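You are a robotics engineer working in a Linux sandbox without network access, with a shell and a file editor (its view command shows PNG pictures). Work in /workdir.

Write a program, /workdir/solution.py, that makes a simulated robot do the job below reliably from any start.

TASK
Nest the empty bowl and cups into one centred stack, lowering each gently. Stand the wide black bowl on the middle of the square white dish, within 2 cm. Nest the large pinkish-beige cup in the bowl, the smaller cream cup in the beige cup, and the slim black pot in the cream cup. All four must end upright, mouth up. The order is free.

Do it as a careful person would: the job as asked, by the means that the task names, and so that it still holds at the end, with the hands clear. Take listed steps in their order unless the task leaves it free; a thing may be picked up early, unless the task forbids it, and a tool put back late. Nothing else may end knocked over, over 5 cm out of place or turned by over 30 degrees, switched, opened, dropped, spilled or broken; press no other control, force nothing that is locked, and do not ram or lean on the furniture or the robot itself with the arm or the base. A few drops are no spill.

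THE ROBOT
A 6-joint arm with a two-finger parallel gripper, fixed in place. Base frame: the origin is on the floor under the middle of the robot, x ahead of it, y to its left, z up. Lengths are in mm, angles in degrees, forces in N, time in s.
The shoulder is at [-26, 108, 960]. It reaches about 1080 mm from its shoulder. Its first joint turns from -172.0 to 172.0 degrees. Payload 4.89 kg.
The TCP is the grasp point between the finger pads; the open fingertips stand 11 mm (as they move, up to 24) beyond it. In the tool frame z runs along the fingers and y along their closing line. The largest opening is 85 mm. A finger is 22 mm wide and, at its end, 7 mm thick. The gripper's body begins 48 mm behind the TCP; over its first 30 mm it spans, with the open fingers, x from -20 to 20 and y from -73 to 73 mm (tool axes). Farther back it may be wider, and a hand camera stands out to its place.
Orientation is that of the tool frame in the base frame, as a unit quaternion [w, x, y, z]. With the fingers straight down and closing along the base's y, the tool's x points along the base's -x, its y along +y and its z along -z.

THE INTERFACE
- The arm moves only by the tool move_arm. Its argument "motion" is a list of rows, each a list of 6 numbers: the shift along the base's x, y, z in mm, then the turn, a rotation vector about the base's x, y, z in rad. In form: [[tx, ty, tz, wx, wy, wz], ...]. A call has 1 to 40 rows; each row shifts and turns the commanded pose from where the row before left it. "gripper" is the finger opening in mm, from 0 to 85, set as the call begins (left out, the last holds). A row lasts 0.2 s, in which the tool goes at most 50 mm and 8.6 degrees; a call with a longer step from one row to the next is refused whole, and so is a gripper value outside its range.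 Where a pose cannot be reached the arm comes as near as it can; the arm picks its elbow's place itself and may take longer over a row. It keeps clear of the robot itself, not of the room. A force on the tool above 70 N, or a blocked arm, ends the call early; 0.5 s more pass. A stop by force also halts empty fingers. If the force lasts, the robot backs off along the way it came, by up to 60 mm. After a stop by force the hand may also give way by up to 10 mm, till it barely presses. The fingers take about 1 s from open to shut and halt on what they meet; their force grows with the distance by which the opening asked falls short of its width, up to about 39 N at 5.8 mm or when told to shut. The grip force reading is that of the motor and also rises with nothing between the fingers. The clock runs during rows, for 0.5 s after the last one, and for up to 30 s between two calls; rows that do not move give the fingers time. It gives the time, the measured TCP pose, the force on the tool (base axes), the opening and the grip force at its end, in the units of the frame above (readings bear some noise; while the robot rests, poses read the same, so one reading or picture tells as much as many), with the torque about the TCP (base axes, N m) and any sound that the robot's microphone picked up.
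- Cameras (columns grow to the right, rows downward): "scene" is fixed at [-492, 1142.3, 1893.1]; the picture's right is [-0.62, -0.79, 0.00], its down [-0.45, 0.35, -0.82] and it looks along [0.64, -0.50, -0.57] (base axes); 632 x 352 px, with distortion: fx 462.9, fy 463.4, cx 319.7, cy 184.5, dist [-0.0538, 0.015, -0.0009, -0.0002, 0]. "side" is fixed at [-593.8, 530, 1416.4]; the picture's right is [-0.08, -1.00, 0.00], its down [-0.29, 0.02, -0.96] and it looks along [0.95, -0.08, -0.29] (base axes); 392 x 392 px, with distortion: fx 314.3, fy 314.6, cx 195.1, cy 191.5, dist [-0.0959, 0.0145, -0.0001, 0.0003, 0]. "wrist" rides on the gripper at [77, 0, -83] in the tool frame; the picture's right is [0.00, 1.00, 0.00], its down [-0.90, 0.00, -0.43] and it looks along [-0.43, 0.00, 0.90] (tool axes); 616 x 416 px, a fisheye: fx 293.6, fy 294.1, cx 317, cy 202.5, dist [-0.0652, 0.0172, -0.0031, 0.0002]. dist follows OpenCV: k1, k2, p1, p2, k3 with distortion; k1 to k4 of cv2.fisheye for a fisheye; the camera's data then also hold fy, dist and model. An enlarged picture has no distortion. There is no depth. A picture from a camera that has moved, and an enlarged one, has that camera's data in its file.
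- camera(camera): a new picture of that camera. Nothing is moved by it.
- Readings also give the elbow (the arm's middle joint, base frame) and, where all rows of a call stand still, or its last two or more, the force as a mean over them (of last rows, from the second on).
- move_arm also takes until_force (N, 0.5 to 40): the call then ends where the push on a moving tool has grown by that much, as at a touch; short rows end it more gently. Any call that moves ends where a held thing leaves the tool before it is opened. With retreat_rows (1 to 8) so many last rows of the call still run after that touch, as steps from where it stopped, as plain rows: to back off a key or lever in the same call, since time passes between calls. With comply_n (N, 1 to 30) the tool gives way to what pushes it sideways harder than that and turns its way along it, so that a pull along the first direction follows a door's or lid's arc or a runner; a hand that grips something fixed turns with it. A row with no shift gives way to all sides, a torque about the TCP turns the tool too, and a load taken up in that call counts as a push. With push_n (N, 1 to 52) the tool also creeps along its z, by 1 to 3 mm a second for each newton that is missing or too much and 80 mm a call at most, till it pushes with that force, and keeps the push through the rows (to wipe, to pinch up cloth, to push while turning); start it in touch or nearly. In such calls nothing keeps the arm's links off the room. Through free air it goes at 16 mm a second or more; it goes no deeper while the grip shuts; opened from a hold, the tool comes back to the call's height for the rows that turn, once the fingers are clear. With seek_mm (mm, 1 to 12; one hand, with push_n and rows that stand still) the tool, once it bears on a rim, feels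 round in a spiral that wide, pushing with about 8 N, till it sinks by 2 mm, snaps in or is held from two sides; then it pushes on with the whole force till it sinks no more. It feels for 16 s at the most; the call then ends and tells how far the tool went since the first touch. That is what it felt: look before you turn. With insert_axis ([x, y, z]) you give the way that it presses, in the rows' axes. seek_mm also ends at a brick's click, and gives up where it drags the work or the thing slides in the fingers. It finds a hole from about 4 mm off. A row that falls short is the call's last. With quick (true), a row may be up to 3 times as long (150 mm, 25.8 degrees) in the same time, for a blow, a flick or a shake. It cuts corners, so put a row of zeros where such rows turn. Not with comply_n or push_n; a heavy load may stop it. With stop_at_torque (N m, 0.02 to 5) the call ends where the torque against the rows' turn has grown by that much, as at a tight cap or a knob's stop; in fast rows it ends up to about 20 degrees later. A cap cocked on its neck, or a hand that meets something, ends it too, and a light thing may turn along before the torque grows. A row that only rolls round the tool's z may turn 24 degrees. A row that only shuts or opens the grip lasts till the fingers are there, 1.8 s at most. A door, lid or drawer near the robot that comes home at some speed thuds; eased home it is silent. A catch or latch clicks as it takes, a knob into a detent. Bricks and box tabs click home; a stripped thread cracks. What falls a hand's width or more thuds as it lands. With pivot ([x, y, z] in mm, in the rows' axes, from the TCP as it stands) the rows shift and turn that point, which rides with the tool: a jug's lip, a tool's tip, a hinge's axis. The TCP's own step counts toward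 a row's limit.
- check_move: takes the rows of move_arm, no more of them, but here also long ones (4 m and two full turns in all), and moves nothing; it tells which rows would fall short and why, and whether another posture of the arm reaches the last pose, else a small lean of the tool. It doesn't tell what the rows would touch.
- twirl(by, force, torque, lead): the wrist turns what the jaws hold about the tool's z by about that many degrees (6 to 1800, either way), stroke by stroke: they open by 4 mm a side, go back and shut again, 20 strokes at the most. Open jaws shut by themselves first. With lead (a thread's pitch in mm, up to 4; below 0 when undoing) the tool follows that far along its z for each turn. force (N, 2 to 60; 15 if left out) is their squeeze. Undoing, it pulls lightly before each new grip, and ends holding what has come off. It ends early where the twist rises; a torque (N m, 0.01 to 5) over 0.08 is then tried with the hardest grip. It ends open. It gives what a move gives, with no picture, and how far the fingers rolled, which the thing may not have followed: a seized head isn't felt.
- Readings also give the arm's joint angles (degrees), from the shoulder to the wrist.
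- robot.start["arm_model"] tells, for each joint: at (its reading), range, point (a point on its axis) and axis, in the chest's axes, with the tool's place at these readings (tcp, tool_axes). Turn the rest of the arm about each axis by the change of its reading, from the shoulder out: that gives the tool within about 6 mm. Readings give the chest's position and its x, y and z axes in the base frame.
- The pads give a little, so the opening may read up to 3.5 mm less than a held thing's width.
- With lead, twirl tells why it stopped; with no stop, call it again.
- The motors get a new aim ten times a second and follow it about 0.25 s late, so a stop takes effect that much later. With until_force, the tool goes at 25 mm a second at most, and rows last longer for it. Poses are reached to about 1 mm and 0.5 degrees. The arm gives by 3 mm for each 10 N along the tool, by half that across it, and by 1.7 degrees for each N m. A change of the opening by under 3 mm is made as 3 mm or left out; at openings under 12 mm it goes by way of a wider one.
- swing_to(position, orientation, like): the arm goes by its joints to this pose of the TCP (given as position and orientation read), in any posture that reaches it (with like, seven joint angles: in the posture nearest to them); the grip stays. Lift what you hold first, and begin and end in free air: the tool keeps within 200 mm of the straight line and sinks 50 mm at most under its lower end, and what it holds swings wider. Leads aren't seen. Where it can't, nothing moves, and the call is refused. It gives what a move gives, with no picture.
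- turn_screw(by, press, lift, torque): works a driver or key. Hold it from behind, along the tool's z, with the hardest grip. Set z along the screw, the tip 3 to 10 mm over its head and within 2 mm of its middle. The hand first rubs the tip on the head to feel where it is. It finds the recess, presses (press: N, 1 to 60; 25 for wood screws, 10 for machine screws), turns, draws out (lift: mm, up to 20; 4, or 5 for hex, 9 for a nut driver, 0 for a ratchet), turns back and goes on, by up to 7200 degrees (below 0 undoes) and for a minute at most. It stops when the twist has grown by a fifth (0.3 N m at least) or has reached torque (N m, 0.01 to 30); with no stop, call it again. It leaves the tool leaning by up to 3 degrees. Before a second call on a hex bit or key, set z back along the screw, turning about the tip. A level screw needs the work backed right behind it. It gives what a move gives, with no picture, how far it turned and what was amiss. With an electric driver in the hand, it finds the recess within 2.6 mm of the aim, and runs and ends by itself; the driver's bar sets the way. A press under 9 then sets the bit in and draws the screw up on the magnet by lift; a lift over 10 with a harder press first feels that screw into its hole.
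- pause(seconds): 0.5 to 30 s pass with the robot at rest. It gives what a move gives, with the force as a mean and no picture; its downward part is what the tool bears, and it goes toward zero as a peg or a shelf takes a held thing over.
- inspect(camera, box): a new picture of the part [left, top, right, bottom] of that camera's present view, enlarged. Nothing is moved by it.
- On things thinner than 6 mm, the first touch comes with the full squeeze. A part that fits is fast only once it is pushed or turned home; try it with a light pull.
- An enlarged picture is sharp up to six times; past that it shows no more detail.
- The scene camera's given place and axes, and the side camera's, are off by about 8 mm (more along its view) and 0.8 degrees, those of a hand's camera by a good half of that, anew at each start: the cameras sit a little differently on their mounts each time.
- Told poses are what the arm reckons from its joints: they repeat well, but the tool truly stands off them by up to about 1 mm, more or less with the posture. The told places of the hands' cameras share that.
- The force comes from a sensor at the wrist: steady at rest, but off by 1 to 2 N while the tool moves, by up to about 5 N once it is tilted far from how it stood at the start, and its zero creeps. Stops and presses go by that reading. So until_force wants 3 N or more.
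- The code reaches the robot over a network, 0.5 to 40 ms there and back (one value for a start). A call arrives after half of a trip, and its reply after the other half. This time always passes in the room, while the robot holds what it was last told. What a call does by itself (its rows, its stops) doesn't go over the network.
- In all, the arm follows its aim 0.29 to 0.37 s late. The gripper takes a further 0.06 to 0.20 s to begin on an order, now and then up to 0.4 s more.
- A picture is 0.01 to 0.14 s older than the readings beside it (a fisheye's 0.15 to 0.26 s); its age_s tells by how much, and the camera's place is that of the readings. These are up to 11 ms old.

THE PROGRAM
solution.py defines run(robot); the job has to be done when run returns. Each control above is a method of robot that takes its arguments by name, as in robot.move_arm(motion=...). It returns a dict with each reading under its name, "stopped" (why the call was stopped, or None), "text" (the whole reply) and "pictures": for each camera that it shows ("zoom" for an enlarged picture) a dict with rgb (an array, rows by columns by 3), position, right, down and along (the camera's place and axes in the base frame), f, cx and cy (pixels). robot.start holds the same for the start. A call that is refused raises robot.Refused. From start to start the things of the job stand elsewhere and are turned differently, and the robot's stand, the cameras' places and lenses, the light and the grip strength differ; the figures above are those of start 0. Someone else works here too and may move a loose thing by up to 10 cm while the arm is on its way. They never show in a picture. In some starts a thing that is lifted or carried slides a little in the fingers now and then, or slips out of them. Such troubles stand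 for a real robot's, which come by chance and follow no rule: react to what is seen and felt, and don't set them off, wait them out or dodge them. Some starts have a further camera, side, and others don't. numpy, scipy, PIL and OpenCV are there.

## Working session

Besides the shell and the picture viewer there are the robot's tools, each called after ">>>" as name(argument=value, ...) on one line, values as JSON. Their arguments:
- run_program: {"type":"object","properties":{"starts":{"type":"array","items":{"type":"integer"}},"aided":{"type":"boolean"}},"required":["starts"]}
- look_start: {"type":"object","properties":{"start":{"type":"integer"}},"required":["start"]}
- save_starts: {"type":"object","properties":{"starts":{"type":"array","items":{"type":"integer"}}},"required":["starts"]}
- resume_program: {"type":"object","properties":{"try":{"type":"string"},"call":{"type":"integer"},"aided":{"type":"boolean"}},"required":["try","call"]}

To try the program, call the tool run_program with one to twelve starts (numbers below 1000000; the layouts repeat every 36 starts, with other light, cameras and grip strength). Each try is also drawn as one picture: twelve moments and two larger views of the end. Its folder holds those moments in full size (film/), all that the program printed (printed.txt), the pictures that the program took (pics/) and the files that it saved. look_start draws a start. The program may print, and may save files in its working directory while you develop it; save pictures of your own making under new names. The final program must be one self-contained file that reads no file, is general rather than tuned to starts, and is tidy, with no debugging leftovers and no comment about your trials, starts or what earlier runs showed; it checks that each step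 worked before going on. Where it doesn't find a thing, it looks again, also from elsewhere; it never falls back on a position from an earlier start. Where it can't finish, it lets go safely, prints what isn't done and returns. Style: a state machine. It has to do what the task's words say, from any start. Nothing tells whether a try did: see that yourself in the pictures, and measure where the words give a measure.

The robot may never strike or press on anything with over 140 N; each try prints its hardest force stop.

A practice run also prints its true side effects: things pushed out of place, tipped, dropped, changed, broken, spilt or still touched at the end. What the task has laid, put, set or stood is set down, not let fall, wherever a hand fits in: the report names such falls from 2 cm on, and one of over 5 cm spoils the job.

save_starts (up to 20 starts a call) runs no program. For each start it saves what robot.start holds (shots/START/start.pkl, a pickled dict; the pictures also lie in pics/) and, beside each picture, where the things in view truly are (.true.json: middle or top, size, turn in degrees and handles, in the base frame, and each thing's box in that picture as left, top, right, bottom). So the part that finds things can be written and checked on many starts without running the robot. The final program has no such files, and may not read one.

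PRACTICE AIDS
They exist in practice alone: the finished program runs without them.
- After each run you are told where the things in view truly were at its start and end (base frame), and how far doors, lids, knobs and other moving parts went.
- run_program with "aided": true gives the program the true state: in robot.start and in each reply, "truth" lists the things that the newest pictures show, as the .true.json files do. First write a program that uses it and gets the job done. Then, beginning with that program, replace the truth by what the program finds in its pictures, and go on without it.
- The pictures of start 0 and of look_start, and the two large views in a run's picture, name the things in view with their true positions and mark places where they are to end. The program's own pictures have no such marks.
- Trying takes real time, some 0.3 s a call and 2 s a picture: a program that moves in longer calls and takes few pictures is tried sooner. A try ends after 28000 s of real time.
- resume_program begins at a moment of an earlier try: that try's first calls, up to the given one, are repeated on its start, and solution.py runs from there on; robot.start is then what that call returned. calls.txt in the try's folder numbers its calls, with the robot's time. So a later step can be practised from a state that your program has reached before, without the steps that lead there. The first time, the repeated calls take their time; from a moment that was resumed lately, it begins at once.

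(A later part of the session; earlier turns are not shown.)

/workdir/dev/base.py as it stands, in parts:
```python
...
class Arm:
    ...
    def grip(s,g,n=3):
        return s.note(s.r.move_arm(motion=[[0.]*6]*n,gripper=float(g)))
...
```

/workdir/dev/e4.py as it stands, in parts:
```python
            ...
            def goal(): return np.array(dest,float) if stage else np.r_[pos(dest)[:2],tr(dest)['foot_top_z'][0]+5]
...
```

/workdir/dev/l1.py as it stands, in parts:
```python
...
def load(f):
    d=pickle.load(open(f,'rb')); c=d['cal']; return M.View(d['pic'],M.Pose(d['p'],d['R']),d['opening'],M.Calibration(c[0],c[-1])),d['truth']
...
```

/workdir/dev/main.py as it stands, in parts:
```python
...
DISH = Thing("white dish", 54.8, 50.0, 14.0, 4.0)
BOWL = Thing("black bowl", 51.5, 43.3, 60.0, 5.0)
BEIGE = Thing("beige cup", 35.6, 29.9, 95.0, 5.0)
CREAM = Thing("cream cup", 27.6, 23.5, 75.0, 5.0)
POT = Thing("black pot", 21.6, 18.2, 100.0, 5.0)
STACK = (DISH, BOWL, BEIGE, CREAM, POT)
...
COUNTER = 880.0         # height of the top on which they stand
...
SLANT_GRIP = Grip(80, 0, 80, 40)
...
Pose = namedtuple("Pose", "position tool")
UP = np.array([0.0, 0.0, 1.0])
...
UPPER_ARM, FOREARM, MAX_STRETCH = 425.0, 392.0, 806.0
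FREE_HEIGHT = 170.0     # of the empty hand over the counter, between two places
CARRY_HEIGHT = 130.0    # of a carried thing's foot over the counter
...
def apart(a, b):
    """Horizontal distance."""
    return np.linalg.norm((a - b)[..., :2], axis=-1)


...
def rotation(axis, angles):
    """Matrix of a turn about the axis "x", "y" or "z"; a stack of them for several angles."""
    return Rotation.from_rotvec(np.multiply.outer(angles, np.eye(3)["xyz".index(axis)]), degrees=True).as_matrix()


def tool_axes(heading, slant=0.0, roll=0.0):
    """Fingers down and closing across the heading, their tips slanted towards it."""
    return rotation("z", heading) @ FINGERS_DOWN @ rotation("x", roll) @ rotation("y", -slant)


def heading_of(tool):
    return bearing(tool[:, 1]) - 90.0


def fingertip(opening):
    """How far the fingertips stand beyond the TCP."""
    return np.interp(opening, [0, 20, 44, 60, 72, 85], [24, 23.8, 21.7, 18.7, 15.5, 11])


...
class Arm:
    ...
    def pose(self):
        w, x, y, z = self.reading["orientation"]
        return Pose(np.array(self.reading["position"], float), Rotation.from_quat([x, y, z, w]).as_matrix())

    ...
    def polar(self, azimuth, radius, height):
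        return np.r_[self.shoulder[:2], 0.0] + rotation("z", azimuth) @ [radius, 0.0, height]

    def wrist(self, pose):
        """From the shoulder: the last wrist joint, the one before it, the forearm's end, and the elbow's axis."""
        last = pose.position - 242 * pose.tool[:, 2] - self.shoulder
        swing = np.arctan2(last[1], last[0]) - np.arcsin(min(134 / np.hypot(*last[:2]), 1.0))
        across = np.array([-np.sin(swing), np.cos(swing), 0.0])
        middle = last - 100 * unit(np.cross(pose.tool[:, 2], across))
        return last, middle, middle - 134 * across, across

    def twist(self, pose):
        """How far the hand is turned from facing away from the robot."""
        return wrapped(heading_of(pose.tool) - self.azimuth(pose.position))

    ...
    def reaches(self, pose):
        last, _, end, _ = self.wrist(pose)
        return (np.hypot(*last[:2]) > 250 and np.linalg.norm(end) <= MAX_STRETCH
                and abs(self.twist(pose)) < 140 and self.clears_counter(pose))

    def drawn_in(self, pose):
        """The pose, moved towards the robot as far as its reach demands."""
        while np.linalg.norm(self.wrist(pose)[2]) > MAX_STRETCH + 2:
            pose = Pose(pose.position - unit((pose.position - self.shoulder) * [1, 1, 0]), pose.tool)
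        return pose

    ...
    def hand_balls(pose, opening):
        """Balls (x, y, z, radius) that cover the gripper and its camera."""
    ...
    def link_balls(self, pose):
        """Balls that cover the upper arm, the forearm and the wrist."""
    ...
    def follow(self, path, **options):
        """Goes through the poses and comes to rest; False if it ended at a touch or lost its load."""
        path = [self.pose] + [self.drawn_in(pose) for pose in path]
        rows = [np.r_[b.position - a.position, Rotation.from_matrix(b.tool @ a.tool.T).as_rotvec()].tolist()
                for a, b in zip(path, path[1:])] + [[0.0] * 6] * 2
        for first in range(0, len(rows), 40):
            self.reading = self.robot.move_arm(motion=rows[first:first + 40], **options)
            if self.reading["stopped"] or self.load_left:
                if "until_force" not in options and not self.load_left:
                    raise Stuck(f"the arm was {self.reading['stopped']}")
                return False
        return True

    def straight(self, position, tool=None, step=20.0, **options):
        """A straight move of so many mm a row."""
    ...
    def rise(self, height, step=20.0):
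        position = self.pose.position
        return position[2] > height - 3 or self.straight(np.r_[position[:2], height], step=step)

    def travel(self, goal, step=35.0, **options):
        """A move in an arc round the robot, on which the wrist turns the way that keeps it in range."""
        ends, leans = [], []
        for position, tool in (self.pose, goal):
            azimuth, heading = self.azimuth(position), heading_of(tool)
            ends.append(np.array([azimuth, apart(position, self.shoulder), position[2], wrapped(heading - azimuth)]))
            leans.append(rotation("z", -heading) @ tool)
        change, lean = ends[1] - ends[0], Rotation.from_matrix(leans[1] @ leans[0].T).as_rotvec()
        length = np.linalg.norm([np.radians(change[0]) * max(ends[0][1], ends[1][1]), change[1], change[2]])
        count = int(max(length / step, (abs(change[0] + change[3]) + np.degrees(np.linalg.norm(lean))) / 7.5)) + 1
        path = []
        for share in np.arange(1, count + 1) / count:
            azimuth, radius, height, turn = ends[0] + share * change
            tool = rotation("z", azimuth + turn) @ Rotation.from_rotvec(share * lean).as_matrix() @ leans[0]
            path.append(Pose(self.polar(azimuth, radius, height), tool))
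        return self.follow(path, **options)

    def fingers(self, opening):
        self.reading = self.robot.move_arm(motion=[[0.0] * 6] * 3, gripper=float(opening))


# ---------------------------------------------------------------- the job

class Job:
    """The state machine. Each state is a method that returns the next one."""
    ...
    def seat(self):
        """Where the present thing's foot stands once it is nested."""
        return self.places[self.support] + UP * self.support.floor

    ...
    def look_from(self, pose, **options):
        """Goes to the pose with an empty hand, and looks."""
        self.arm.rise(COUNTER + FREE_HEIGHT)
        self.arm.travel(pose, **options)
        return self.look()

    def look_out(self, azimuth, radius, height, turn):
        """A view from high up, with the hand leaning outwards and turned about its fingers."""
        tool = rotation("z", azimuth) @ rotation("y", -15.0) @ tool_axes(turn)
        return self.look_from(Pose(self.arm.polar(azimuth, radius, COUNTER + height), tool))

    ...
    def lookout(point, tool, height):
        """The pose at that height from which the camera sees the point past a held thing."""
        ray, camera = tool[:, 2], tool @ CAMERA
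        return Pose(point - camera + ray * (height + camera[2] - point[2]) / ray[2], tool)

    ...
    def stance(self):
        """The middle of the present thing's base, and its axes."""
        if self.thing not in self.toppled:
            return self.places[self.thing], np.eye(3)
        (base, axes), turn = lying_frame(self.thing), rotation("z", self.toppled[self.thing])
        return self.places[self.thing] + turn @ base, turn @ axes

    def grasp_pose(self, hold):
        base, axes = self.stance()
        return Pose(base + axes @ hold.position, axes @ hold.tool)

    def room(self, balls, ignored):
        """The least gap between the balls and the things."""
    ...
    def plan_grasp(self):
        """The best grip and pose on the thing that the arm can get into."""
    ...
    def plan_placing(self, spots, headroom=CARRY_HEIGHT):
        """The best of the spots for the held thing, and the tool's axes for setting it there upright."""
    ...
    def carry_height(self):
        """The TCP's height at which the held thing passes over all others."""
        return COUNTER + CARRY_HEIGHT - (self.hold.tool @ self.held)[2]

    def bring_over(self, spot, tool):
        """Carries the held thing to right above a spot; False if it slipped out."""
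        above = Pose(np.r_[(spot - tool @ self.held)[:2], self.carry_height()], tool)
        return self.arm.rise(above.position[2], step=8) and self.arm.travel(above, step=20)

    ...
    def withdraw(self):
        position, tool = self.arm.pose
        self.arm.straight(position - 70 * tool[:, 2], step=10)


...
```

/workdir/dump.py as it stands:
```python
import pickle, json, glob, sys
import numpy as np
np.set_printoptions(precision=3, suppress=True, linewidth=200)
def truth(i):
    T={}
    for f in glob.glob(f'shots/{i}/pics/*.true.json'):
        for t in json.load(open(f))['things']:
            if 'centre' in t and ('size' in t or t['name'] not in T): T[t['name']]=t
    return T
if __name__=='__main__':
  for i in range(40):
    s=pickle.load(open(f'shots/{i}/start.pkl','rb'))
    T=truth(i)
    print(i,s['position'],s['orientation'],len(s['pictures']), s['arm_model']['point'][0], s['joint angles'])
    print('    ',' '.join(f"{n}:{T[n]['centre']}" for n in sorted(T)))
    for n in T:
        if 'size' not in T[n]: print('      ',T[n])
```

```bash
cd /workdir && cp dev/main.py dev/main_v4.py && python3 - <<'EOF'
import re
s=open('dev/main.py').read()
a=s.index("    def travel(self, goal")
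b=s.index("    def fingers(self, opening)")
new='''    def travel(self, goal, step=35.0, **options):
        """A move that is straight but bends round the robot; the wrist turns the way that keeps it in range."""
        start, ends = self.pose, (self.pose, goal)
        nearest = min(BERTH, *(apart(pose.position, self.shoulder) for pose in ends))
        twists = [self.twist(pose) for pose in ends]
        first, last = (rotation("z", -heading_of(pose.tool)) @ pose.tool for pose in ends)
        lean = Rotation.from_matrix(last @ first.T).as_rotvec()

        def on_way(share):
            point = start.position + share * (goal.position - start.position)
            azimuth = self.azimuth(point)
            heading = rotation("z", azimuth + np.interp(share, (0, 1), twists))
            return Pose(self.polar(azimuth, max(apart(point, self.shoulder), nearest), point[2]),
                        heading @ Rotation.from_rotvec(share * lean).as_matrix() @ first)

        shares = np.linspace(0, 1, 25)
        moves = rows_through([on_way(share) for share in shares])
        rows = np.r_[0, np.cumsum([max(np.linalg.norm(move[:3]) / step, np.degrees(np.linalg.norm(move[3:])) / 7)
                                   for move in moves])]
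        shares = np.interp(np.linspace(0, rows[-1], int(rows[-1]) + 2)[1:], rows, shares)
        return self.follow([on_way(share) for share in shares], **options)

'''
s=s[:a]+new+s[b:]
s=s.replace('''        path = [self.pose] + [self.drawn_in(pose) for pose in path]
        rows = [np.r_[b.position - a.position, Rotation.from_matrix(b.tool @ a.tool.T).as_rotvec()].tolist()
                for a, b in zip(path, path[1:])] + [[0.0] * 6] * 2
''','''        rows = rows_through([self.pose] + [self.drawn_in(pose) for pose in path]) + [[0.0] * 6] * 2
''')
s=s.replace('''def fingertip(opening):
''','''def rows_through(poses):
    """The shift and the turn from each pose to the next."""
    return [np.r_[b.position - a.position, Rotation.from_matrix(b.tool @ a.tool.T).as_rotvec()].tolist()
            for a, b in zip(poses, poses[1:])]


def fingertip(opening):
''')
s=s.replace('''FREE_HEIGHT = 170.0 ''','''BERTH = 420.0           # that a travelling hand gives the shoulder
FREE_HEIGHT = 170.0 ''')
open('dev/main.py','w').write(s)
EOF
diff dev/main_v4.py dev/main.py; ls shots | head -50; ls dev; cat dev/p2.py
```

```text
44a45
> BERTH = 420.0           # that a travelling hand gives the shoulder
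96a98,103
> def rows_through(poses):
>     """The shift and the turn from each pose to the next."""
>     return [np.r_[b.position - a.position, Rotation.from_matrix(b.tool @ a.tool.T).as_rotvec()].tolist()
>             for a, b in zip(poses, poses[1:])]
> 
> 
490,492c497
<         path = [self.pose] + [self.drawn_in(pose) for pose in path]
<         rows = [np.r_[b.position - a.position, Rotation.from_matrix(b.tool @ a.tool.T).as_rotvec()].tolist()
<                 for a, b in zip(path, path[1:])] + [[0.0] * 6] * 2
---
>         rows = rows_through([self.pose] + [self.drawn_in(pose) for pose in path]) + [[0.0] * 6] * 2
515,529c520,539
<         """A move in an arc round the robot, on which the wrist turns the way that keeps it in range."""
<         ends, leans = [], []
<         for position, tool in (self.pose, goal):
<             azimuth, heading = self.azimuth(position), heading_of(tool)
<             ends.append(np.array([azimuth, apart(position, self.shoulder), position[2], wrapped(heading - azimuth)]))
<             leans.append(rotation("z", -heading) @ tool)
<         change, lean = ends[1] - ends[0], Rotation.from_matrix(leans[1] @ leans[0].T).as_rotvec()
<         length = np.linalg.norm([np.radians(change[0]) * max(ends[0][1], ends[1][1]), change[1], change[2]])
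<         count = int(max(length / step, (abs(change[0] + change[3]) + np.degrees(np.linalg.norm(lean))) / 7.5)) + 1
<         path = []
<         for share in np.arange(1, count + 1) / count:
<             azimuth, radius, height, turn = ends[0] + share * change
<             tool = rotation("z", azimuth + turn) @ Rotation.from_rotvec(share * lean).as_matrix() @ leans[0]
<             path.append(Pose(self.polar(azimuth, radius, height), tool))
<         return self.follow(path, **options)
---
>         """A move that is straight but bends round the robot; the wrist turns the way that keeps it in range."""
>         start, ends = self.pose, (self.pose, goal)
>         nearest = min(BERTH, *(apart(pose.position, self.shoulder) for pose in ends))
>         twists = [self.twist(pose) for pose in ends]
>         first, last = (rotation("z", -heading_of(pose.tool)) @ pose.tool for pose in ends)
>         lean = Rotation.from_matrix(last @ first.T).as_rotvec()
> 
>         def on_way(share):
>             point = start.position + share * (goal.position - start.position)
>             azimuth = self.azimuth(point)
>             heading = rotation("z", azimuth + np.interp(share, (0, 1), twists))
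>             return Pose(self.polar(azimuth, max(apart(point, self.shoulder), nearest), point[2]),
>                         heading @ Rotation.from_rotvec(share * lean).as_matrix() @ first)
> 
>         shares = np.linspace(0, 1, 25)
>         moves = rows_through([on_way(share) for share in shares])
>         rows = np.r_[0, np.cumsum([max(np.linalg.norm(move[:3]) / step, np.degrees(np.linalg.norm(move[3:])) / 7)
>                                    for move in moves])]
>         shares = np.interp(np.linspace(0, rows[-1], int(rows[-1]) + 2)[1:], rows, shares)
>         return self.follow([on_way(share) for share in shares], **options)
0
1
10
11
12
13
14
15
16
17
18
19
2
20
21
22
23
24
25
26
27
28
29
3
30
31
32
33
34
35
36
37
38
39
4
5
6
7
8
9
base.py
counter.pkl
data.py
e1.py
e2.py
e3.py
e4.py
final_v1.py
l1.py
l2.py
m1.py
m2.py
m3.py
m4.py
m5.py
m6.py
m7.py
main.py
main_v0.py
main_v1.py
main_v2.py
main_v3.py
main_v4.py
mont.py
mounts.pkl
p1.py
p2.py
see.py
slips.py
t1.py
t2.py
t3.py
t4.py
t5.py
t6.py
t7.py
t8.py
t9.py
tail.py
topple.py
v1.py
v2.py
wig.py
x1.py
exec(open('dev/p1.py').read().split('worst=[]')[0])
from collections import defaultdict
worst=[]; stat=defaultdict(lambda:[0,0]); lw=[]
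def take(j,tag,out,store):
    th=j.thing
    def rep(tag,pose,op,ign):
        b=np.r_[j.arm.hand_balls(pose,op),j.arm.link_balls(pose)]; r=j.room(b,ign); c=clutter_gap(b,T); store.append((c,round(min(r,99)),i,tag))
        out.append(f'|{tag} t{j.arm.twist(pose):3.0f} s{np.degrees(np.arccos(-pose.tool[2,2])):2.0f} r{min(r,99):2.0f}')
    while True:
        j.grip,j.hold=j.plan_grasp(); g=j.grasp_pose(j.hold); rep(tag,g,j.grip.enter,[th]); j.held=(j.stance()[0]-g.position)@g.tool
        ly=j.toppled.pop(th,None) is not None
        if not ly: j.vacated.append(j.places[th])
        if j.grip is not SLANT_GRIP and not ly: break
        spots=[s for s in j.vacated if j.arm.reaches(Pose(s+230*UP,tool_axes(j.arm.azimuth(s)))) and j.room(np.r_[s+50*UP,th.top][None],[th])>10]
        s,tool=j.plan_placing(spots); rep('stg',Pose(s-tool@j.held,tool),80,[th]); j.places[th]=s
    s,tool=j.plan_placing([j.seat]); rep('put',Pose(s-tool@j.held,tool),j.grip.leave,STACK[:j.nested+1]); return s
rng=np.random.default_rng(0)
for i in range(36):
    rb=Rb(); rb.start=pickle.load(open(f'/workdir/shots/{i}/start.pkl','rb')); T=truth(i); j=Job(rb)
    if any(n not in T for n in TN.values()): continue
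    j.places={t:np.array([*T[n]['centre'][:2],880.]) for t,n in TN.items()}
    feet=np.array(list(j.places.values()))[:,:2]; a=np.linalg.svd(feet-feet.mean(0))[2][1]; j.back=a*np.sign(a@(feet.mean(0)-[60,0]))
    j.rear=(feet@j.back).max()+170; out=[]
    for j.nested in range(1,5):
        th=j.thing; o=j.places[th]; s=take(j,th.name[6:9],out,worst); start=j.places[th]; vac=list(j.vacated)
        for k in range(0 if th is BOWL else 6):
            p=start+(j.seat*[1,1,0]+[0,0,880]-start)*rng.uniform(0,.8)+[*rng.normal(0,30,2),0]
            if j.room(np.r_[p+20*UP,th.height/2+5][None],[th])<0: continue
            j.places[th]=p; j.toppled[th]=rng.uniform(0,360); yaw=j.toppled[th]; stat[th.name][1]+=1
            try: take(j,'lying '+th.name,[],lw); stat[th.name][0]+=1
            except Stuck as e: print('  ',i,e,round(apart(p,j.arm.shoulder)),round(wrapped(yaw-j.arm.azimuth(p))))
            j.toppled.clear(); j.vacated=list(vac)
        j.places[th]=s
    if i<3: print(i,*out)
print(sorted(worst)[:3], min(w[1] for w in worst)); print(dict(stat)); print(sorted(lw)[:8]); print(sorted(lw,key=lambda w:w[1])[:12]); print(len(lw),sum(w[1]<0 for w in lw))
```

```bash
cd /workdir && python3 - <<'EOF'
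import json,glob,pickle
for s in (14,0):
    fs=sorted(glob.glob(f'shots/{s}/pics/*.true.json'))
    print(fs)
    d=json.load(open(fs[0]))
    print(json.dumps(d)[:3000])
EOF
ls tries 2>/dev/null | tail -5; ls
```

```text
['shots/14/pics/000_scene.true.json', 'shots/14/pics/000_side.true.json', 'shots/14/pics/000_wrist.true.json']
{"time_s": 0.0, "things": [{"name": "tint bowl", "centre": [483.0, 808.0, 910.0], "size": [104.0, 99.0, 60.0], "yaw": 122.0, "tilt": 0, "foot_top_z": [880.0, 940.0], "box": [130, 232, 177, 278]}, {"name": "pill dish", "centre": [488.0, 245.0, 887.0], "size": [110.0, 110.0, 14.0], "yaw": -85.0, "tilt": 0, "foot_top_z": [880.0, 894.0], "box": [326, 178, 363, 210]}, {"name": "brush cup", "centre": [372.0, 245.0, 928.0], "size": [72.0, 68.0, 95.0], "yaw": -102.0, "tilt": 0, "foot_top_z": [880.0, 975.0], "box": [363, 180, 391, 223]}, {"name": "tint bowl", "top": [483.0, 808.0, 885.0], "size": [57.0, 57.0], "yaw": 122.0}, {"name": "dosing cup", "centre": [384.0, -28.0, 918.0], "size": [56.0, 53.0, 75.0], "yaw": 32.0, "tilt": 0, "foot_top_z": [880.0, 955.0], "box": [435, 160, 457, 191]}, {"name": "brush cup", "top": [372.0, 245.0, 885.0], "size": [40.0, 40.0], "yaw": -102.0}, {"name": "brush pot", "centre": [361.0, 937.0, 930.0], "size": [44.0, 42.0, 100.0], "yaw": 15.0, "tilt": 0, "foot_top_z": [880.0, 980.0], "box": [87, 279, 122, 329]}, {"name": "dosing cup", "top": [384.0, -28.0, 885.0], "size": [31.0, 31.0], "yaw": 32.0}]}
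['shots/0/pics/000_scene.true.json', 'shots/0/pics/000_side.true.json', 'shots/0/pics/000_wrist.true.json']
{"time_s": 0.0, "things": [{"name": "tint bowl", "centre": [549.0, 799.0, 910.0], "size": [104.0, 99.0, 60.0], "yaw": 42.0, "tilt": 0, "foot_top_z": [880.0, 940.0], "box": [183, 227, 217, 262]}, {"name": "pill dish", "centre": [522.0, 438.0, 887.0], "size": [110.0, 110.0, 14.0], "yaw": 49.0, "tilt": 0, "foot_top_z": [880.0, 894.0], "box": [285, 198, 320, 222]}, {"name": "brush cup", "centre": [497.0, 244.0, 928.0], "size": [72.0, 68.0, 95.0], "yaw": 72.0, "tilt": 0, "foot_top_z": [880.0, 975.0], "box": [341, 166, 362, 199]}, {"name": "tint bowl", "top": [549.0, 799.0, 885.0], "size": [57.0, 57.0], "yaw": 42.0}, {"name": "dosing cup", "centre": [429.0, -43.0, 918.0], "size": [56.0, 53.0, 75.0], "yaw": 147.0, "tilt": 0, "foot_top_z": [880.0, 955.0], "box": [413, 154, 429, 178]}, {"name": "brush cup", "top": [497.0, 244.0, 885.0], "size": [40.0, 40.0], "yaw": 72.0}, {"name": "brush pot", "centre": [494.0, 958.0, 930.0], "size": [44.0, 42.0, 100.0], "yaw": -54.0, "tilt": 0, "foot_top_z": [880.0, 980.0], "box": [146, 256, 168, 292]}, {"name": "dosing cup", "top": [429.0, -43.0, 885.0], "size": [31.0, 31.0], "yaw": 147.0}]}
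dev
dump.py
m.png
m1.png
m_18.png
m_scene.png
m_wrist.png
pics
runs
shots
solution.py
start0
```

```bash
cd /workdir && cat dev/p1.py | head -60; cat dev/wig.py; python3 - <<'EOF'
import json,glob,pickle
from collections import defaultdict
names=defaultdict(list)
for s in range(36):
    seen={}
    for f in sorted(glob.glob(f'shots/{s}/pics/*.true.json')):
        for t in json.load(open(f))['things']:
            if 'centre' in t: seen[t['name']]=t
    for n,t in seen.items(): names[n].append((s,t['centre'],t['size']))
for n,v in names.items(): print(n,len(v),v[0])
EOF
```

```text
import sys,pickle; sys.path[:0]=['/workdir/dev','/workdir']
from main import *
from dump import truth
np.set_printoptions(precision=0, suppress=True, linewidth=200)
TN={DISH:'pill dish',BOWL:'tint bowl',BEIGE:'brush cup',CREAM:'dosing cup',POT:'brush pot'}
class Rb: pass
def clutter_gap(balls,T):
    best=(999,'')
    for n,t in T.items():
        if n in TN.values() or 'size' not in t or 'foot_top_z' not in t: continue
        q=np.abs((balls[:,:3]-t['centre'])@rotation('z',float(t.get('yaw',0))))-np.array(t['size'])/2
        g=(np.linalg.norm(np.maximum(q,0),axis=1)-balls[:,3]).min()
        if g<best[0]: best=(round(g),n)
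    return best
worst=[]
for i in range(36):
    rb=Rb(); rb.start=pickle.load(open(f'/workdir/shots/{i}/start.pkl','rb')); T=truth(i); j=Job(rb)
    if any(n not in T for n in TN.values()): print(i,'incomplete'); continue
    j.places={t:np.array([*T[n]['centre'][:2],880.]) for t,n in TN.items()}
    feet=np.array(list(j.places.values()))[:,:2]; a=np.linalg.svd(feet-feet.mean(0))[2][1]; j.back=a*np.sign(a@(feet.mean(0)-[60,0]))
    out=f'{i:2d} back{bearing(j.back):4.0f}'
    def rep(tag,pose,op,ign,foot):
        b=np.r_[j.arm.hand_balls(pose,op),j.arm.link_balls(pose)]; r=j.room(b,ign); c=clutter_gap(b,T); worst.append((c,i,tag))
        return f' |{tag} t{wrapped(heading_of(pose.tool)-j.arm.azimuth(foot)):3.0f} s{np.degrees(np.arccos(-pose.tool[2,2])):2.0f} r{min(r,99):2.0f}'
    for j.nested in range(1,5):
        th=j.thing
        while True:
            j.grip,j.grasp_pose=j.plan_grasp(); out+=rep(th.name[6:9],j.grasp_pose,j.grip.enter,[th],j.places[th]); j.held=(j.places[th]-j.grasp_pose.position)@j.grasp_pose.tool; j.vacated.append(j.places[th])
            if j.grip is not SLANT_GRIP: break
            spots=[s for s in j.vacated if j.arm.reaches(Pose(s+230*UP,tool_axes(j.arm.azimuth(s)))) and j.room(np.r_[s+50*UP,th.top][None],[th])>10]
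            s,tool=j.plan_placing(spots,[th]); out+=rep('stg',Pose(s-tool@j.held,tool),80,[th],s); j.places[th]=s
        s,tool=j.plan_placing([j.seat],STACK[:j.nested+1]); o=rep('put',Pose(s-tool@j.held,tool),j.grip.leave,STACK[:j.nested+1],s); j.places[th]=s
        if th in(BOWL,): out+=o
    print(out)
print(sorted(worst)[:8])
import pickle,glob,sys
for f in sorted(glob.glob(sys.argv[1]+'/*.pkl')):
    d=pickle.load(open(f,'rb'))
    t=d['truth'].get('wig stand')
    print(f.split('/')[-1], d['p'].round(), t and (t['centre'],t['size']))
print({k:(v['centre'],v['size']) for k,v in d['truth'].items()})Traceback (most recent call last):
  File "<stdin>", line 9, in <module>
KeyError: 'size'
```

View /workdir/shots/14/pics/000_scene.png

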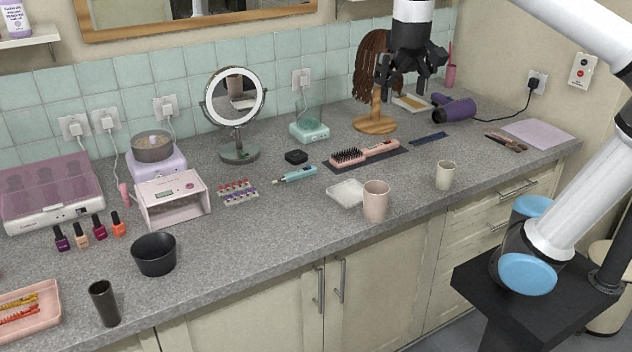

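```bash
cd /workdir && cat dump.py; cat > dev/p3.py <<'EOF'
import sys,pickle,importlib,time; sys.path[:0]=['/workdir/dev','/workdir']
M=importlib.import_module(sys.argv[1]); globals().update(vars(M))
from dump import truth
np.set_printoptions(precision=0, suppress=True, linewidth=200)
TN={DISH:'pill dish',BOWL:'tint bowl',BEIGE:'brush cup',CREAM:'dosing cup',POT:'brush pot'}
class Rb:
    class Refused(Exception): pass
    def __init__(s,start):
        s.start=start; s.p=np.array(start['position'],float); w,x,y,z=start['orientation']; s.R=Rotation.from_quat([x,y,z,w]); s.op=85; s.log=[]; s.tag=''; s.worst=[0,0]
    def move_arm(s,motion,gripper=None,**k):
        if gripper is not None: s.op=gripper
        for r in motion:
            r=np.array(r); s.worst=[max(s.worst[0],np.linalg.norm(r[:3])),max(s.worst[1],np.degrees(np.linalg.norm(r[3:])))]
            s.p=s.p+r[:3]; s.R=Rotation.from_rotvec(r[3:])*s.R
            if r.any(): s.log.append((s.tag,Pose(s.p,s.R.as_matrix()),s.op,dict(s.job.places),s.job.nested))
        x,y,z,w=s.R.as_quat()
        return dict(position=s.p,orientation=[w,x,y,z],opening=s.op,stopped=None,text='')
res=[]
for i in range(36):
    rb=Rb(pickle.load(open(f'/workdir/shots/{i}/start.pkl','rb'))); T=truth(i); j=Job(rb); rb.job=j
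    if any(n not in T for n in TN.values()): print(i,'incomplete'); continue
    j.places={t:np.array([*T[n]['centre'][:2],880.]) for t,n in TN.items()}
    feet=np.array(list(j.places.values()))[:,:2]; a=np.linalg.svd(feet-feet.mean(0))[2][1]; j.back=a*np.sign(a@(feet.mean(0)-[60,0]))
    j.rear=(feet@j.back).max()+170
    j.look=lambda:None
    def survey(again):
        rb.tag=f'survey{again}'
        azimuths = np.arange(-54.0, 70.0, 20.0) + (0, 8, -6)[again % 3]
        if j.arm.azimuth(j.arm.pose.position) > 6: azimuths = azimuths[::-1]
        for k, azimuth in enumerate(azimuths): j.look_out(azimuth, 560 - 40 * (again % 3), 260 + 70 * (k % 2), 80 * (-1) ** (k + again))
    survey(0)
    for j.nested in range(1,5):
        th=j.thing
        while True:
            j.grip,j.hold=j.plan_grasp(); g=j.grasp_pose(j.hold)
            st=g.position-110*g.tool[:,2]; st[2]=max(st[2],COUNTER+FREE_HEIGHT)
            rb.tag='approach '+th.name; j.look_from(Pose(st,g.tool),gripper=j.grip.enter)
            rb.tag='in'; j.arm.straight(*g); j.held=(j.stance()[0]-g.position)@g.tool; j.vacated.append(j.places[th])
            if j.grip is not SLANT_GRIP: break
            spots=[s for s in j.vacated if j.arm.reaches(Pose(s+230*UP,tool_axes(j.arm.azimuth(s)))) and j.room(np.r_[s+50*UP,th.top][None],[th])>10]
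            s,tool=j.plan_placing(spots); j.places[th]=s; rb.tag='stage '+th.name; j.bring_over(s,tool); rb.tag='in'; j.arm.straight(s-tool@j.held); j.withdraw()
        _,tool=j.plan_placing([j.seat]); rb.tag='carry '+th.name
        j.arm.rise(j.carry_height(),step=8); j.arm.travel(j.lookout(j.seat,tool,j.carry_height()),step=20)
        j.bring_over(j.seat,j.arm.pose.tool); rb.tag='in'; j.arm.straight(j.seat-tool@j.held); j.places[th]=j.seat; j.withdraw()
        rb.tag='check'; seat=j.seat; tool=tool_axes(j.arm.azimuth(seat))
        for side in (-30,30): j.look_from(j.lookout(seat + side * tool[:, 1], tool, seat[2] + 200))
    n_rows=len(rb.log)
    survey(1); survey(2)
    far={}; room={}; minr=999; tw=0
    ref=(feet@j.back).max()
    for tag,pose,op,places,nested in rb.log:
        b=np.r_[j.arm.hand_balls(pose,op),j.arm.link_balls(pose)]
        low=b[b[:,2]-b[:,3]<COUNTER+420]
        k=tag.split()[0]
        far[k]=max(far.get(k,-999),(low[:,:2]@j.back+low[:,3]).max()-ref)
        if tag!='in':
            j.places=places; room[k]=min(room.get(k,999),j.room(b,[STACK[nested]] if k in('stage','carry') else []))
        minr=min(minr,np.hypot(*j.arm.wrist(pose)[0][:2])); tw=max(tw,abs(j.arm.twist(pose)))
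    W=T.get('wig stand')
    print(i,'rows',n_rows,'step',np.round(rb.worst,1).tolist(),'wristR',round(minr),'tw',round(tw),'ref',round(ref),'behind',{k:round(v) for k,v in far.items()},'room',round(min(room.values())))
EOF
python3 dev/p3.py main
```

```text
import pickle, json, glob, sys
import numpy as np
np.set_printoptions(precision=3, suppress=True, linewidth=200)
def truth(i):
    T={}
    for f in glob.glob(f'shots/{i}/pics/*.true.json'):
        for t in json.load(open(f))['things']:
            if 'centre' in t and ('size' in t or t['name'] not in T): T[t['name']]=t
    return T
if __name__=='__main__':
  for i in range(40):
    s=pickle.load(open(f'shots/{i}/start.pkl','rb'))
    T=truth(i)
    print(i,s['position'],s['orientation'],len(s['pictures']), s['arm_model']['point'][0], s['joint angles'])
    print('    ',' '.join(f"{n}:{T[n]['centre']}" for n in sorted(T)))
    for n in T:
        if 'size' not in T[n]: print('      ',T[n])
0 rows 582 step [36.0, 7.0] wristR 324 tw 80 ref 487 behind {'survey0': 192, 'approach': 85, 'in': 73, 'carry': 150, 'check': 136, 'stage': 2, 'survey1': 149, 'survey2': 111} room 40
1 rows 565 step [35.1, 7.0] wristR 338 tw 80 ref 462 behind {'survey0': 214, 'approach': 81, 'in': 73, 'carry': 149, 'check': 136, 'stage': 30, 'survey1': 176, 'survey2': 136} room 26
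2 rows 562 step [35.4, 7.0] wristR 363 tw 80 ref 503 behind {'survey0': 176, 'approach': 73, 'in': 73, 'carry': 111, 'check': 97, 'stage': 43, 'survey1': 132, 'survey2': 97} room 40
3 rows 584 step [36.1, 7.0] wristR 232 tw 80 ref 533 behind {'survey0': 145, 'approach': 105, 'in': 73, 'carry': 149, 'check': 144, 'stage': 21, 'survey1': 101, 'survey2': 66} room 40
4 rows 454 step [35.0, 7.0] wristR 369 tw 80 ref 641 behind {'survey0': 37, 'approach': 73, 'in': 73, 'carry': 73, 'check': -14, 'survey1': -1, 'survey2': -41} room 40
5 rows 552 step [34.9, 7.0] wristR 288 tw 80 ref 553 behind {'survey0': 122, 'approach': 95, 'in': 72, 'carry': 148, 'check': 141, 'stage': -28, 'survey1': 84, 'survey2': 47} room 40
6 rows 446 step [34.9, 7.0] wristR 327 tw 80 ref 601 behind {'survey0': 79, 'approach': 73, 'in': 73, 'carry': 73, 'check': -15, 'survey1': 38, 'survey2': -5} room 40
7 rows 494 step [35.1, 7.0] wristR 361 tw 80 ref 496 behind {'survey0': 180, 'approach': 79, 'in': 79, 'carry': 79, 'check': 57, 'survey1': 140, 'survey2': 104} room 31
8 rows 562 step [34.9, 7.0] wristR 294 tw 80 ref 508 behind {'survey0': 171, 'approach': 56, 'in': 35, 'carry': 112, 'check': 101, 'stage': -38, 'survey1': 129, 'survey2': 89} room 40
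9 rows 556 step [34.2, 7.0] wristR 291 tw 80 ref 524 behind {'survey0': 156, 'approach': 100, 'in': 73, 'carry': 150, 'check': 147, 'stage': -60, 'survey1': 114, 'survey2': 73} room 40
10 rows 563 step [34.6, 7.0] wristR 326 tw 80 ref 448 behind {'survey0': 231, 'approach': 78, 'in': 43, 'carry': 85, 'check': 72, 'stage': 24, 'survey1': 187, 'survey2': 151} room 40
11 rows 567 step [34.6, 7.0] wristR 344 tw 80 ref 526 behind {'survey0': 150, 'approach': 96, 'in': 73, 'carry': 149, 'check': 142, 'stage': 3, 'survey1': 112, 'survey2': 73} room 40
12 rows 538 step [36.1, 7.0] wristR 368 tw 80 ref 496 behind {'survey0': 183, 'approach': 73, 'in': 73, 'carry': 73, 'check': 44, 'stage': 11, 'survey1': 143, 'survey2': 98} room 40
13 rows 544 step [34.8, 7.0] wristR 370 tw 80 ref 620 behind {'survey0': 59, 'approach': 101, 'in': 73, 'carry': 150, 'check': 145, 'stage': -16, 'survey1': 78, 'survey2': -24} room 40
14 rows 572 step [36.8, 7.0] wristR 287 tw 80 ref 485 behind {'survey0': 193, 'approach': 104, 'in': 73, 'carry': 150, 'check': 148, 'stage': -40, 'survey1': 154, 'survey2': 110} room 40
15 rows 591 step [34.7, 7.0] wristR 367 tw 80 ref 592 behind {'survey0': 87, 'approach': 111, 'in': 73, 'carry': 150, 'check': 147, 'stage': 19, 'survey1': 86, 'survey2': 2} room 35
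16 rows 491 step [33.9, 7.0] wristR 404 tw 80 ref 569 behind {'survey0': 110, 'approach': 72, 'in': 72, 'carry': 72, 'check': 34, 'stage': 17, 'survey1': 68, 'survey2': 28} room 40
17 rows 572 step [35.6, 7.0] wristR 366 tw 80 ref 536 behind {'survey0': 140, 'approach': 73, 'in': 73, 'carry': 75, 'check': 71, 'stage': 63, 'survey1': 104, 'survey2': 62} room 40
18 rows 597 step [34.5, 7.0] wristR 358 tw 80 ref 579 behind {'survey0': 75, 'approach': 73, 'in': 73, 'carry': 73, 'check': -17, 'stage': 41, 'survey1': 32, 'survey2': 0} room 40
19 rows 557 step [34.5, 7.0] wristR 298 tw 80 ref 625 behind {'survey0': 54, 'approach': 72, 'in': 72, 'carry': 72, 'check': -24, 'stage': 18, 'survey1': 9, 'survey2': -26} room 40
20 rows 589 step [38.7, 7.0] wristR 366 tw 80 ref 520 behind {'survey0': 159, 'approach': 73, 'in': 73, 'carry': 73, 'check': 59, 'stage': 27, 'survey1': 117, 'survey2': 77} room 40
21 rows 558 step [34.5, 7.0] wristR 369 tw 80 ref 535 behind {'survey0': 145, 'approach': 73, 'in': 73, 'carry': 86, 'check': 72, 'stage': 33, 'survey1': 100, 'survey2': 65} room 39
22 rows 587 step [34.9, 7.0] wristR 369 tw 80 ref 610 behind {'survey0': 70, 'approach': 77, 'in': 73, 'carry': 114, 'check': 110, 'stage': 22, 'survey1': 46, 'survey2': -12} room 40
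23 rows 555 step [35.1, 7.0] wristR 296 tw 80 ref 577 behind {'survey0': 102, 'approach': 107, 'in': 73, 'carry': 150, 'check': 149, 'stage': -65, 'survey1': 90, 'survey2': 19} room 40
24 rows 570 step [34.8, 7.0] wristR 296 tw 80 ref 626 behind {'survey0': 53, 'approach': 72, 'in': 72, 'carry': 87, 'check': 83, 'stage': -52, 'survey1': 18, 'survey2': -30} room 40
25 rows 580 step [35.7, 7.0] wristR 366 tw 80 ref 587 behind {'survey0': 90, 'approach': 72, 'in': 72, 'carry': 78, 'check': 74, 'stage': 42, 'survey1': 54, 'survey2': 11} room 40
26 rows 547 step [33.1, 7.0] wristR 411 tw 80 ref 563 behind {'survey0': 116, 'approach': 73, 'in': 73, 'carry': 73, 'check': 54, 'stage': 53, 'survey1': 76, 'survey2': 32} room 40
27 rows 479 step [35.1, 7.0] wristR 373 tw 80 ref 542 behind {'survey0': 134, 'approach': 72, 'in': 72, 'carry': 119, 'check': 105, 'survey1': 94, 'survey2': 58} room 25
28 rows 539 step [36.0, 7.0] wristR 367 tw 80 ref 632 behind {'survey0': 44, 'approach': 73, 'in': 73, 'carry': 73, 'check': 7, 'stage': -73, 'survey1': 8, 'survey2': -34} room 39
29 rows 573 step [34.6, 7.0] wristR 335 tw 80 ref 618 behind {'survey0': 58, 'approach': 91, 'in': 73, 'carry': 132, 'check': 127, 'stage': -45, 'survey1': 64, 'survey2': -20} room 40
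30 rows 593 step [34.8, 7.0] wristR 337 tw 80 ref 652 behind {'survey0': 25, 'approach': 73, 'in': 73, 'carry': 73, 'check': 48, 'stage': 40, 'survey1': -12, 'survey2': -54} room 40
31 rows 465 step [33.3, 7.0] wristR 414 tw 80 ref 538 behind {'survey0': 141, 'approach': 101, 'in': 73, 'carry': 149, 'check': 142, 'survey1': 101, 'survey2': 57} room 40
32 rows 446 step [34.3, 7.0] wristR 360 tw 80 ref 584 behind {'survey0': 94, 'approach': 73, 'in': 73, 'carry': 73, 'check': 17, 'survey1': 56, 'survey2': 16} room 40
33 rows 481 step [35.0, 7.0] wristR 369 tw 80 ref 528 behind {'survey0': 152, 'approach': 90, 'in': 73, 'carry': 150, 'check': 136, 'survey1': 109, 'survey2': 69} room 34
34 rows 552 step [34.8, 7.0] wristR 333 tw 80 ref 629 behind {'survey0': 48, 'approach': 64, 'in': 64, 'carry': 64, 'check': 62, 'stage': 38, 'survey1': 9, 'survey2': -29} room 40
35 rows 595 step [35.0, 7.0] wristR 369 tw 80 ref 657 behind {'survey0': 21, 'approach': 65, 'in': 65, 'carry': 65, 'check': 9, 'stage': 24, 'survey1': -16, 'survey2': -57} room 40
```

```bash
cd /workdir && python3 dev/p3.py main_v4 | cut -c1-200; python3 - <<'EOF'
import sys; sys.path.insert(0,'/workdir')
from dump import truth
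for i in range(40):
    T=truth(i)
    print(i,[(n,t['centre'],t.get('size')) for n,t in T.items() if n not in ('pill dish','tint bowl','brush cup','dosing cup','brush pot')])
EOF
```

```text
0 rows 635 step [34.2, 7.5] wristR 324 tw 80 ref 487 behind {'survey0': 201, 'approach': 345, 'in': 73, 'carry': 166, 'check': 136, 'stage': 82, 'survey1': 157, 'survey2': 118} room 40
1 rows 597 step [34.7, 6.7] wristR 338 tw 80 ref 462 behind {'survey0': 218, 'approach': 271, 'in': 73, 'carry': 149, 'check': 136, 'stage': 38, 'survey1': 184, 'survey2': 143} room 26
2 rows 605 step [34.9, 7.5] wristR 363 tw 80 ref 503 behind {'survey0': 185, 'approach': 256, 'in': 73, 'carry': 124, 'check': 97, 'stage': 149, 'survey1': 139, 'survey2': 104} room 40
3 rows 633 step [34.6, 7.5] wristR 232 tw 80 ref 533 behind {'survey0': 154, 'approach': 227, 'in': 73, 'carry': 150, 'check': 144, 'stage': 177, 'survey1': 107, 'survey2': 74} room 40
4 rows 476 step [34.4, 7.5] wristR 388 tw 80 ref 641 behind {'survey0': 41, 'approach': 107, 'in': 73, 'carry': 73, 'check': -14, 'survey1': 7, 'survey2': -34} room 40
5 rows 593 step [33.4, 7.5] wristR 288 tw 80 ref 553 behind {'survey0': 130, 'approach': 113, 'in': 72, 'carry': 148, 'check': 141, 'stage': 92, 'survey1': 91, 'survey2': 54} room 40
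6 rows 468 step [34.5, 6.8] wristR 340 tw 80 ref 601 behind {'survey0': 87, 'approach': 73, 'in': 73, 'carry': 73, 'check': -15, 'survey1': 46, 'survey2': 2} room 40
7 rows 528 step [34.5, 7.2] wristR 361 tw 80 ref 496 behind {'survey0': 188, 'approach': 226, 'in': 79, 'carry': 86, 'check': 57, 'survey1': 148, 'survey2': 111} room 31
8 rows 605 step [34.5, 7.5] wristR 294 tw 80 ref 508 behind {'survey0': 180, 'approach': 229, 'in': 35, 'carry': 112, 'check': 101, 'stage': 81, 'survey1': 137, 'survey2': 96} room 40
9 rows 594 step [34.5, 6.7] wristR 291 tw 80 ref 524 behind {'survey0': 164, 'approach': 204, 'in': 73, 'carry': 150, 'check': 147, 'stage': 45, 'survey1': 122, 'survey2': 81} room 40
10 rows 604 step [34.9, 6.7] wristR 326 tw 80 ref 448 behind {'survey0': 240, 'approach': 265, 'in': 43, 'carry': 138, 'check': 72, 'stage': 115, 'survey1': 195, 'survey2': 158} room 40
11 rows 611 step [34.1, 6.7] wristR 344 tw 80 ref 526 behind {'survey0': 154, 'approach': 138, 'in': 73, 'carry': 149, 'check': 142, 'stage': 115, 'survey1': 119, 'survey2': 80} room 40
12 rows 571 step [34.6, 7.5] wristR 375 tw 80 ref 496 behind {'survey0': 191, 'approach': 269, 'in': 73, 'carry': 74, 'check': 44, 'stage': 77, 'survey1': 150, 'survey2': 106} room 40
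13 rows 577 step [34.3, 6.7] wristR 417 tw 80 ref 620 behind {'survey0': 68, 'approach': 206, 'in': 73, 'carry': 150, 'check': 145, 'stage': 31, 'survey1': 82, 'survey2': -17} room 40
14 rows 620 step [34.5, 7.5] wristR 287 tw 80 ref 485 behind {'survey0': 202, 'approach': 345, 'in': 73, 'carry': 150, 'check': 148, 'stage': -6, 'survey1': 162, 'survey2': 117} room 40
15 rows 645 step [34.6, 6.7] wristR 374 tw 80 ref 592 behind {'survey0': 95, 'approach': 226, 'in': 73, 'carry': 156, 'check': 147, 'stage': 158, 'survey1': 90, 'survey2': 9} room 35
16 rows 514 step [34.5, 6.8] wristR 413 tw 80 ref 569 behind {'survey0': 119, 'approach': 72, 'in': 72, 'carry': 72, 'check': 34, 'stage': 88, 'survey1': 76, 'survey2': 35} room 40
17 rows 619 step [34.2, 6.7] wristR 415 tw 80 ref 536 behind {'survey0': 147, 'approach': 249, 'in': 73, 'carry': 112, 'check': 71, 'stage': 159, 'survey1': 112, 'survey2': 69} room 40
18 rows 650 step [34.5, 7.5] wristR 358 tw 80 ref 579 behind {'survey0': 83, 'approach': 132, 'in': 73, 'carry': 131, 'check': -17, 'stage': 213, 'survey1': 65, 'survey2': 7} room 40
19 rows 596 step [34.4, 6.7] wristR 298 tw 80 ref 625 behind {'survey0': 62, 'approach': 109, 'in': 72, 'carry': 72, 'check': -24, 'stage': 103, 'survey1': 17, 'survey2': -19} room 40
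20 rows 645 step [34.5, 7.5] wristR 382 tw 80 ref 520 behind {'survey0': 168, 'approach': 143, 'in': 73, 'carry': 112, 'check': 59, 'stage': 205, 'survey1': 125, 'survey2': 85} room 40
21 rows 601 step [34.2, 6.7] wristR 386 tw 80 ref 535 behind {'survey0': 153, 'approach': 267, 'in': 73, 'carry': 102, 'check': 72, 'stage': 114, 'survey1': 108, 'survey2': 72} room 39
22 rows 636 step [34.6, 7.5] wristR 417 tw 80 ref 610 behind {'survey0': 78, 'approach': 210, 'in': 73, 'carry': 136, 'check': 110, 'stage': 145, 'survey1': 49, 'survey2': -5} room 40
23 rows 594 step [34.2, 6.7] wristR 296 tw 80 ref 577 behind {'survey0': 111, 'approach': 138, 'in': 73, 'carry': 150, 'check': 149, 'stage': 67, 'survey1': 97, 'survey2': 26} room 40
24 rows 619 step [34.6, 7.5] wristR 296 tw 80 ref 626 behind {'survey0': 62, 'approach': 214, 'in': 72, 'carry': 95, 'check': 83, 'stage': 38, 'survey1': 23, 'survey2': -23} room 40
25 rows 626 step [34.8, 6.7] wristR 417 tw 80 ref 587 behind {'survey0': 98, 'approach': 177, 'in': 72, 'carry': 99, 'check': 74, 'stage': 151, 'survey1': 62, 'survey2': 19} room 40
26 rows 581 step [34.2, 6.5] wristR 411 tw 80 ref 563 behind {'survey0': 124, 'approach': 109, 'in': 73, 'carry': 112, 'check': 54, 'stage': 175, 'survey1': 84, 'survey2': 39} room 40
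27 rows 510 step [34.2, 7.5] wristR 417 tw 80 ref 542 behind {'survey0': 142, 'approach': 257, 'in': 72, 'carry': 131, 'check': 105, 'survey1': 101, 'survey2': 65} room 25
28 rows 577 step [34.9, 6.7] wristR 373 tw 80 ref 632 behind {'survey0': 52, 'approach': 179, 'in': 73, 'carry': 73, 'check': 7, 'stage': -15, 'survey1': 16, 'survey2': -27} room 39
29 rows 629 step [34.5, 7.5] wristR 335 tw 80 ref 618 behind {'survey0': 65, 'approach': 124, 'in': 73, 'carry': 140, 'check': 127, 'stage': 133, 'survey1': 65, 'survey2': -13} room 40
30 rows 634 step [34.9, 7.5] wristR 344 tw 80 ref 652 behind {'survey0': 33, 'approach': 124, 'in': 73, 'carry': 121, 'check': 48, 'stage': 110, 'survey1': -4, 'survey2': -47} room 40
31 rows 492 step [34.4, 6.5] wristR 417 tw 80 ref 538 behind {'survey0': 150, 'approach': 174, 'in': 73, 'carry': 183, 'check': 142, 'survey1': 109, 'survey2': 64} room 40
32 rows 472 step [35.0, 6.8] wristR 360 tw 80 ref 584 behind {'survey0': 98, 'approach': 73, 'in': 73, 'carry': 73, 'check': 17, 'survey1': 63, 'survey2': 23} room 40
33 rows 512 step [34.4, 6.7] wristR 417 tw 80 ref 528 behind {'survey0': 160, 'approach': 232, 'in': 73, 'carry': 154, 'check': 136, 'survey1': 117, 'survey2': 77} room 34
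34 rows 587 step [34.7, 6.5] wristR 343 tw 80 ref 629 behind {'survey0': 56, 'approach': 95, 'in': 64, 'carry': 95, 'check': 62, 'stage': 172, 'survey1': 17, 'survey2': -21} room 40
35 rows 638 step [34.5, 7.5] wristR 417 tw 80 ref 657 behind {'survey0': 25, 'approach': 152, 'in': 65, 'carry': 92, 'check': 9, 'stage': 160, 'survey1': -8, 'survey2': -50} room 40
0 []
1 []
2 []
3 []
4 []
5 []
6 []
7 []
8 [('nail buffer switch', [648.0, 244.0, 911.0], None), ('heated hair brush', [648.0, 20.0, 901.0], [270.0, 58.0, 36.0]), ('nail buffer', [648.0, 273.0, 893.0], [115.0, 26.0, 26.0]), ('heat mat', [648.0, 20.0, 881.0], [300.0, 90.0, 3.0]), ('heated hair brush switch', [648.0, -71.0, 916.0], None), ('felt bit', [648.0, 362.0, 893.0], None), ('powder compact lid', [753.0, 230.0, 895.0], None)]
9 [('nail buffer switch', [648.0, 194.0, 911.0], None)]
10 [('nail buffer switch', [648.0, 194.0, 911.0], None), ('heated hair brush', [648.0, -30.0, 901.0], [270.0, 58.0, 36.0]), ('nail buffer', [648.0, 223.0, 893.0], [115.0, 26.0, 26.0]), ('heat mat', [648.0, -30.0, 881.0], [300.0, 90.0, 3.0]), ('heated hair brush switch', [648.0, -121.0, 916.0], None), ('felt bit', [648.0, 312.0, 893.0], None)]
11 []
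12 []
13 []
14 []
15 []
16 [('heated hair brush', [698.0, -30.0, 901.0], [270.0, 58.0, 36.0]), ('heat mat', [698.0, -30.0, 881.0], [300.0, 90.0, 3.0])]
17 []
18 [('heated hair brush switch', [479.0, -579.0, 916.0], None), ('heated hair brush', [543.0, -515.0, 901.0], [270.0, 58.0, 36.0])]
19 []
20 []
21 [('heated hair brush', [748.0, 70.0, 901.0], [270.0, 58.0, 36.0]), ('heated hair brush switch', [748.0, -21.0, 916.0], None), ('heat mat', [748.0, 70.0, 881.0], [300.0, 90.0, 3.0]), ('nail buffer switch', [748.0, 294.0, 911.0], None), ('nail buffer', [748.0, 323.0, 893.0], [115.0, 26.0, 26.0])]
22 []
23 []
24 []
25 []
26 [('heated hair brush switch', [698.0, -21.0, 916.0], None), ('wig stand', [878.0, -100.0, 1048.0], [170.0, 170.0, 336.0]), ('heated hair brush', [698.0, 70.0, 901.0], [270.0, 58.0, 36.0]), ('wig', [886.0, -100.0, 1121.0], [168.0, 166.0, 241.0]), ('heat mat', [698.0, 70.0, 881.0], [300.0, 90.0, 3.0]), ('comb', [683.0, -200.0, 883.0], [170.0, 36.0, 6.0])]
27 []
28 []
29 [('heated hair brush switch', [698.0, -71.0, 916.0], None), ('heated hair brush', [698.0, 20.0, 901.0], [270.0, 58.0, 36.0]), ('heat mat', [698.0, 20.0, 881.0], [300.0, 90.0, 3.0])]
30 []
31 []
32 [('heated hair brush switch', [698.0, -121.0, 916.0], None), ('heated hair brush', [698.0, -30.0, 901.0], [270.0, 58.0, 36.0]), ('heat mat', [698.0, -30.0, 881.0], [300.0, 90.0, 3.0])]
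33 [('heated hair brush', [698.0, 70.0, 901.0], [270.0, 58.0, 36.0]), ('heated hair brush switch', [698.0, -21.0, 916.0], None), ('heat mat', [698.0, 70.0, 881.0], [300.0, 90.0, 3.0]), ('nail buffer switch', [698.0, 294.0, 911.0], None), ('nail buffer', [698.0, 323.0, 893.0], [115.0, 26.0, 26.0]), ('wig stand', [878.0, -100.0, 1048.0], [170.0, 170.0, 336.0])]
34 []
35 []
36 [('nail buffer switch', [698.0, 294.0, 911.0], None), ('heated hair brush', [698.0, 70.0, 901.0], [270.0, 58.0, 36.0])]
37 []
38 []
39 []
```

```bash
cd /workdir && cp dev/main.py solution.py && awk 'length>120' solution.py && python3 -c "import ast;ast.parse(open('solution.py').read());print('ok')"
```

```text
ok
```

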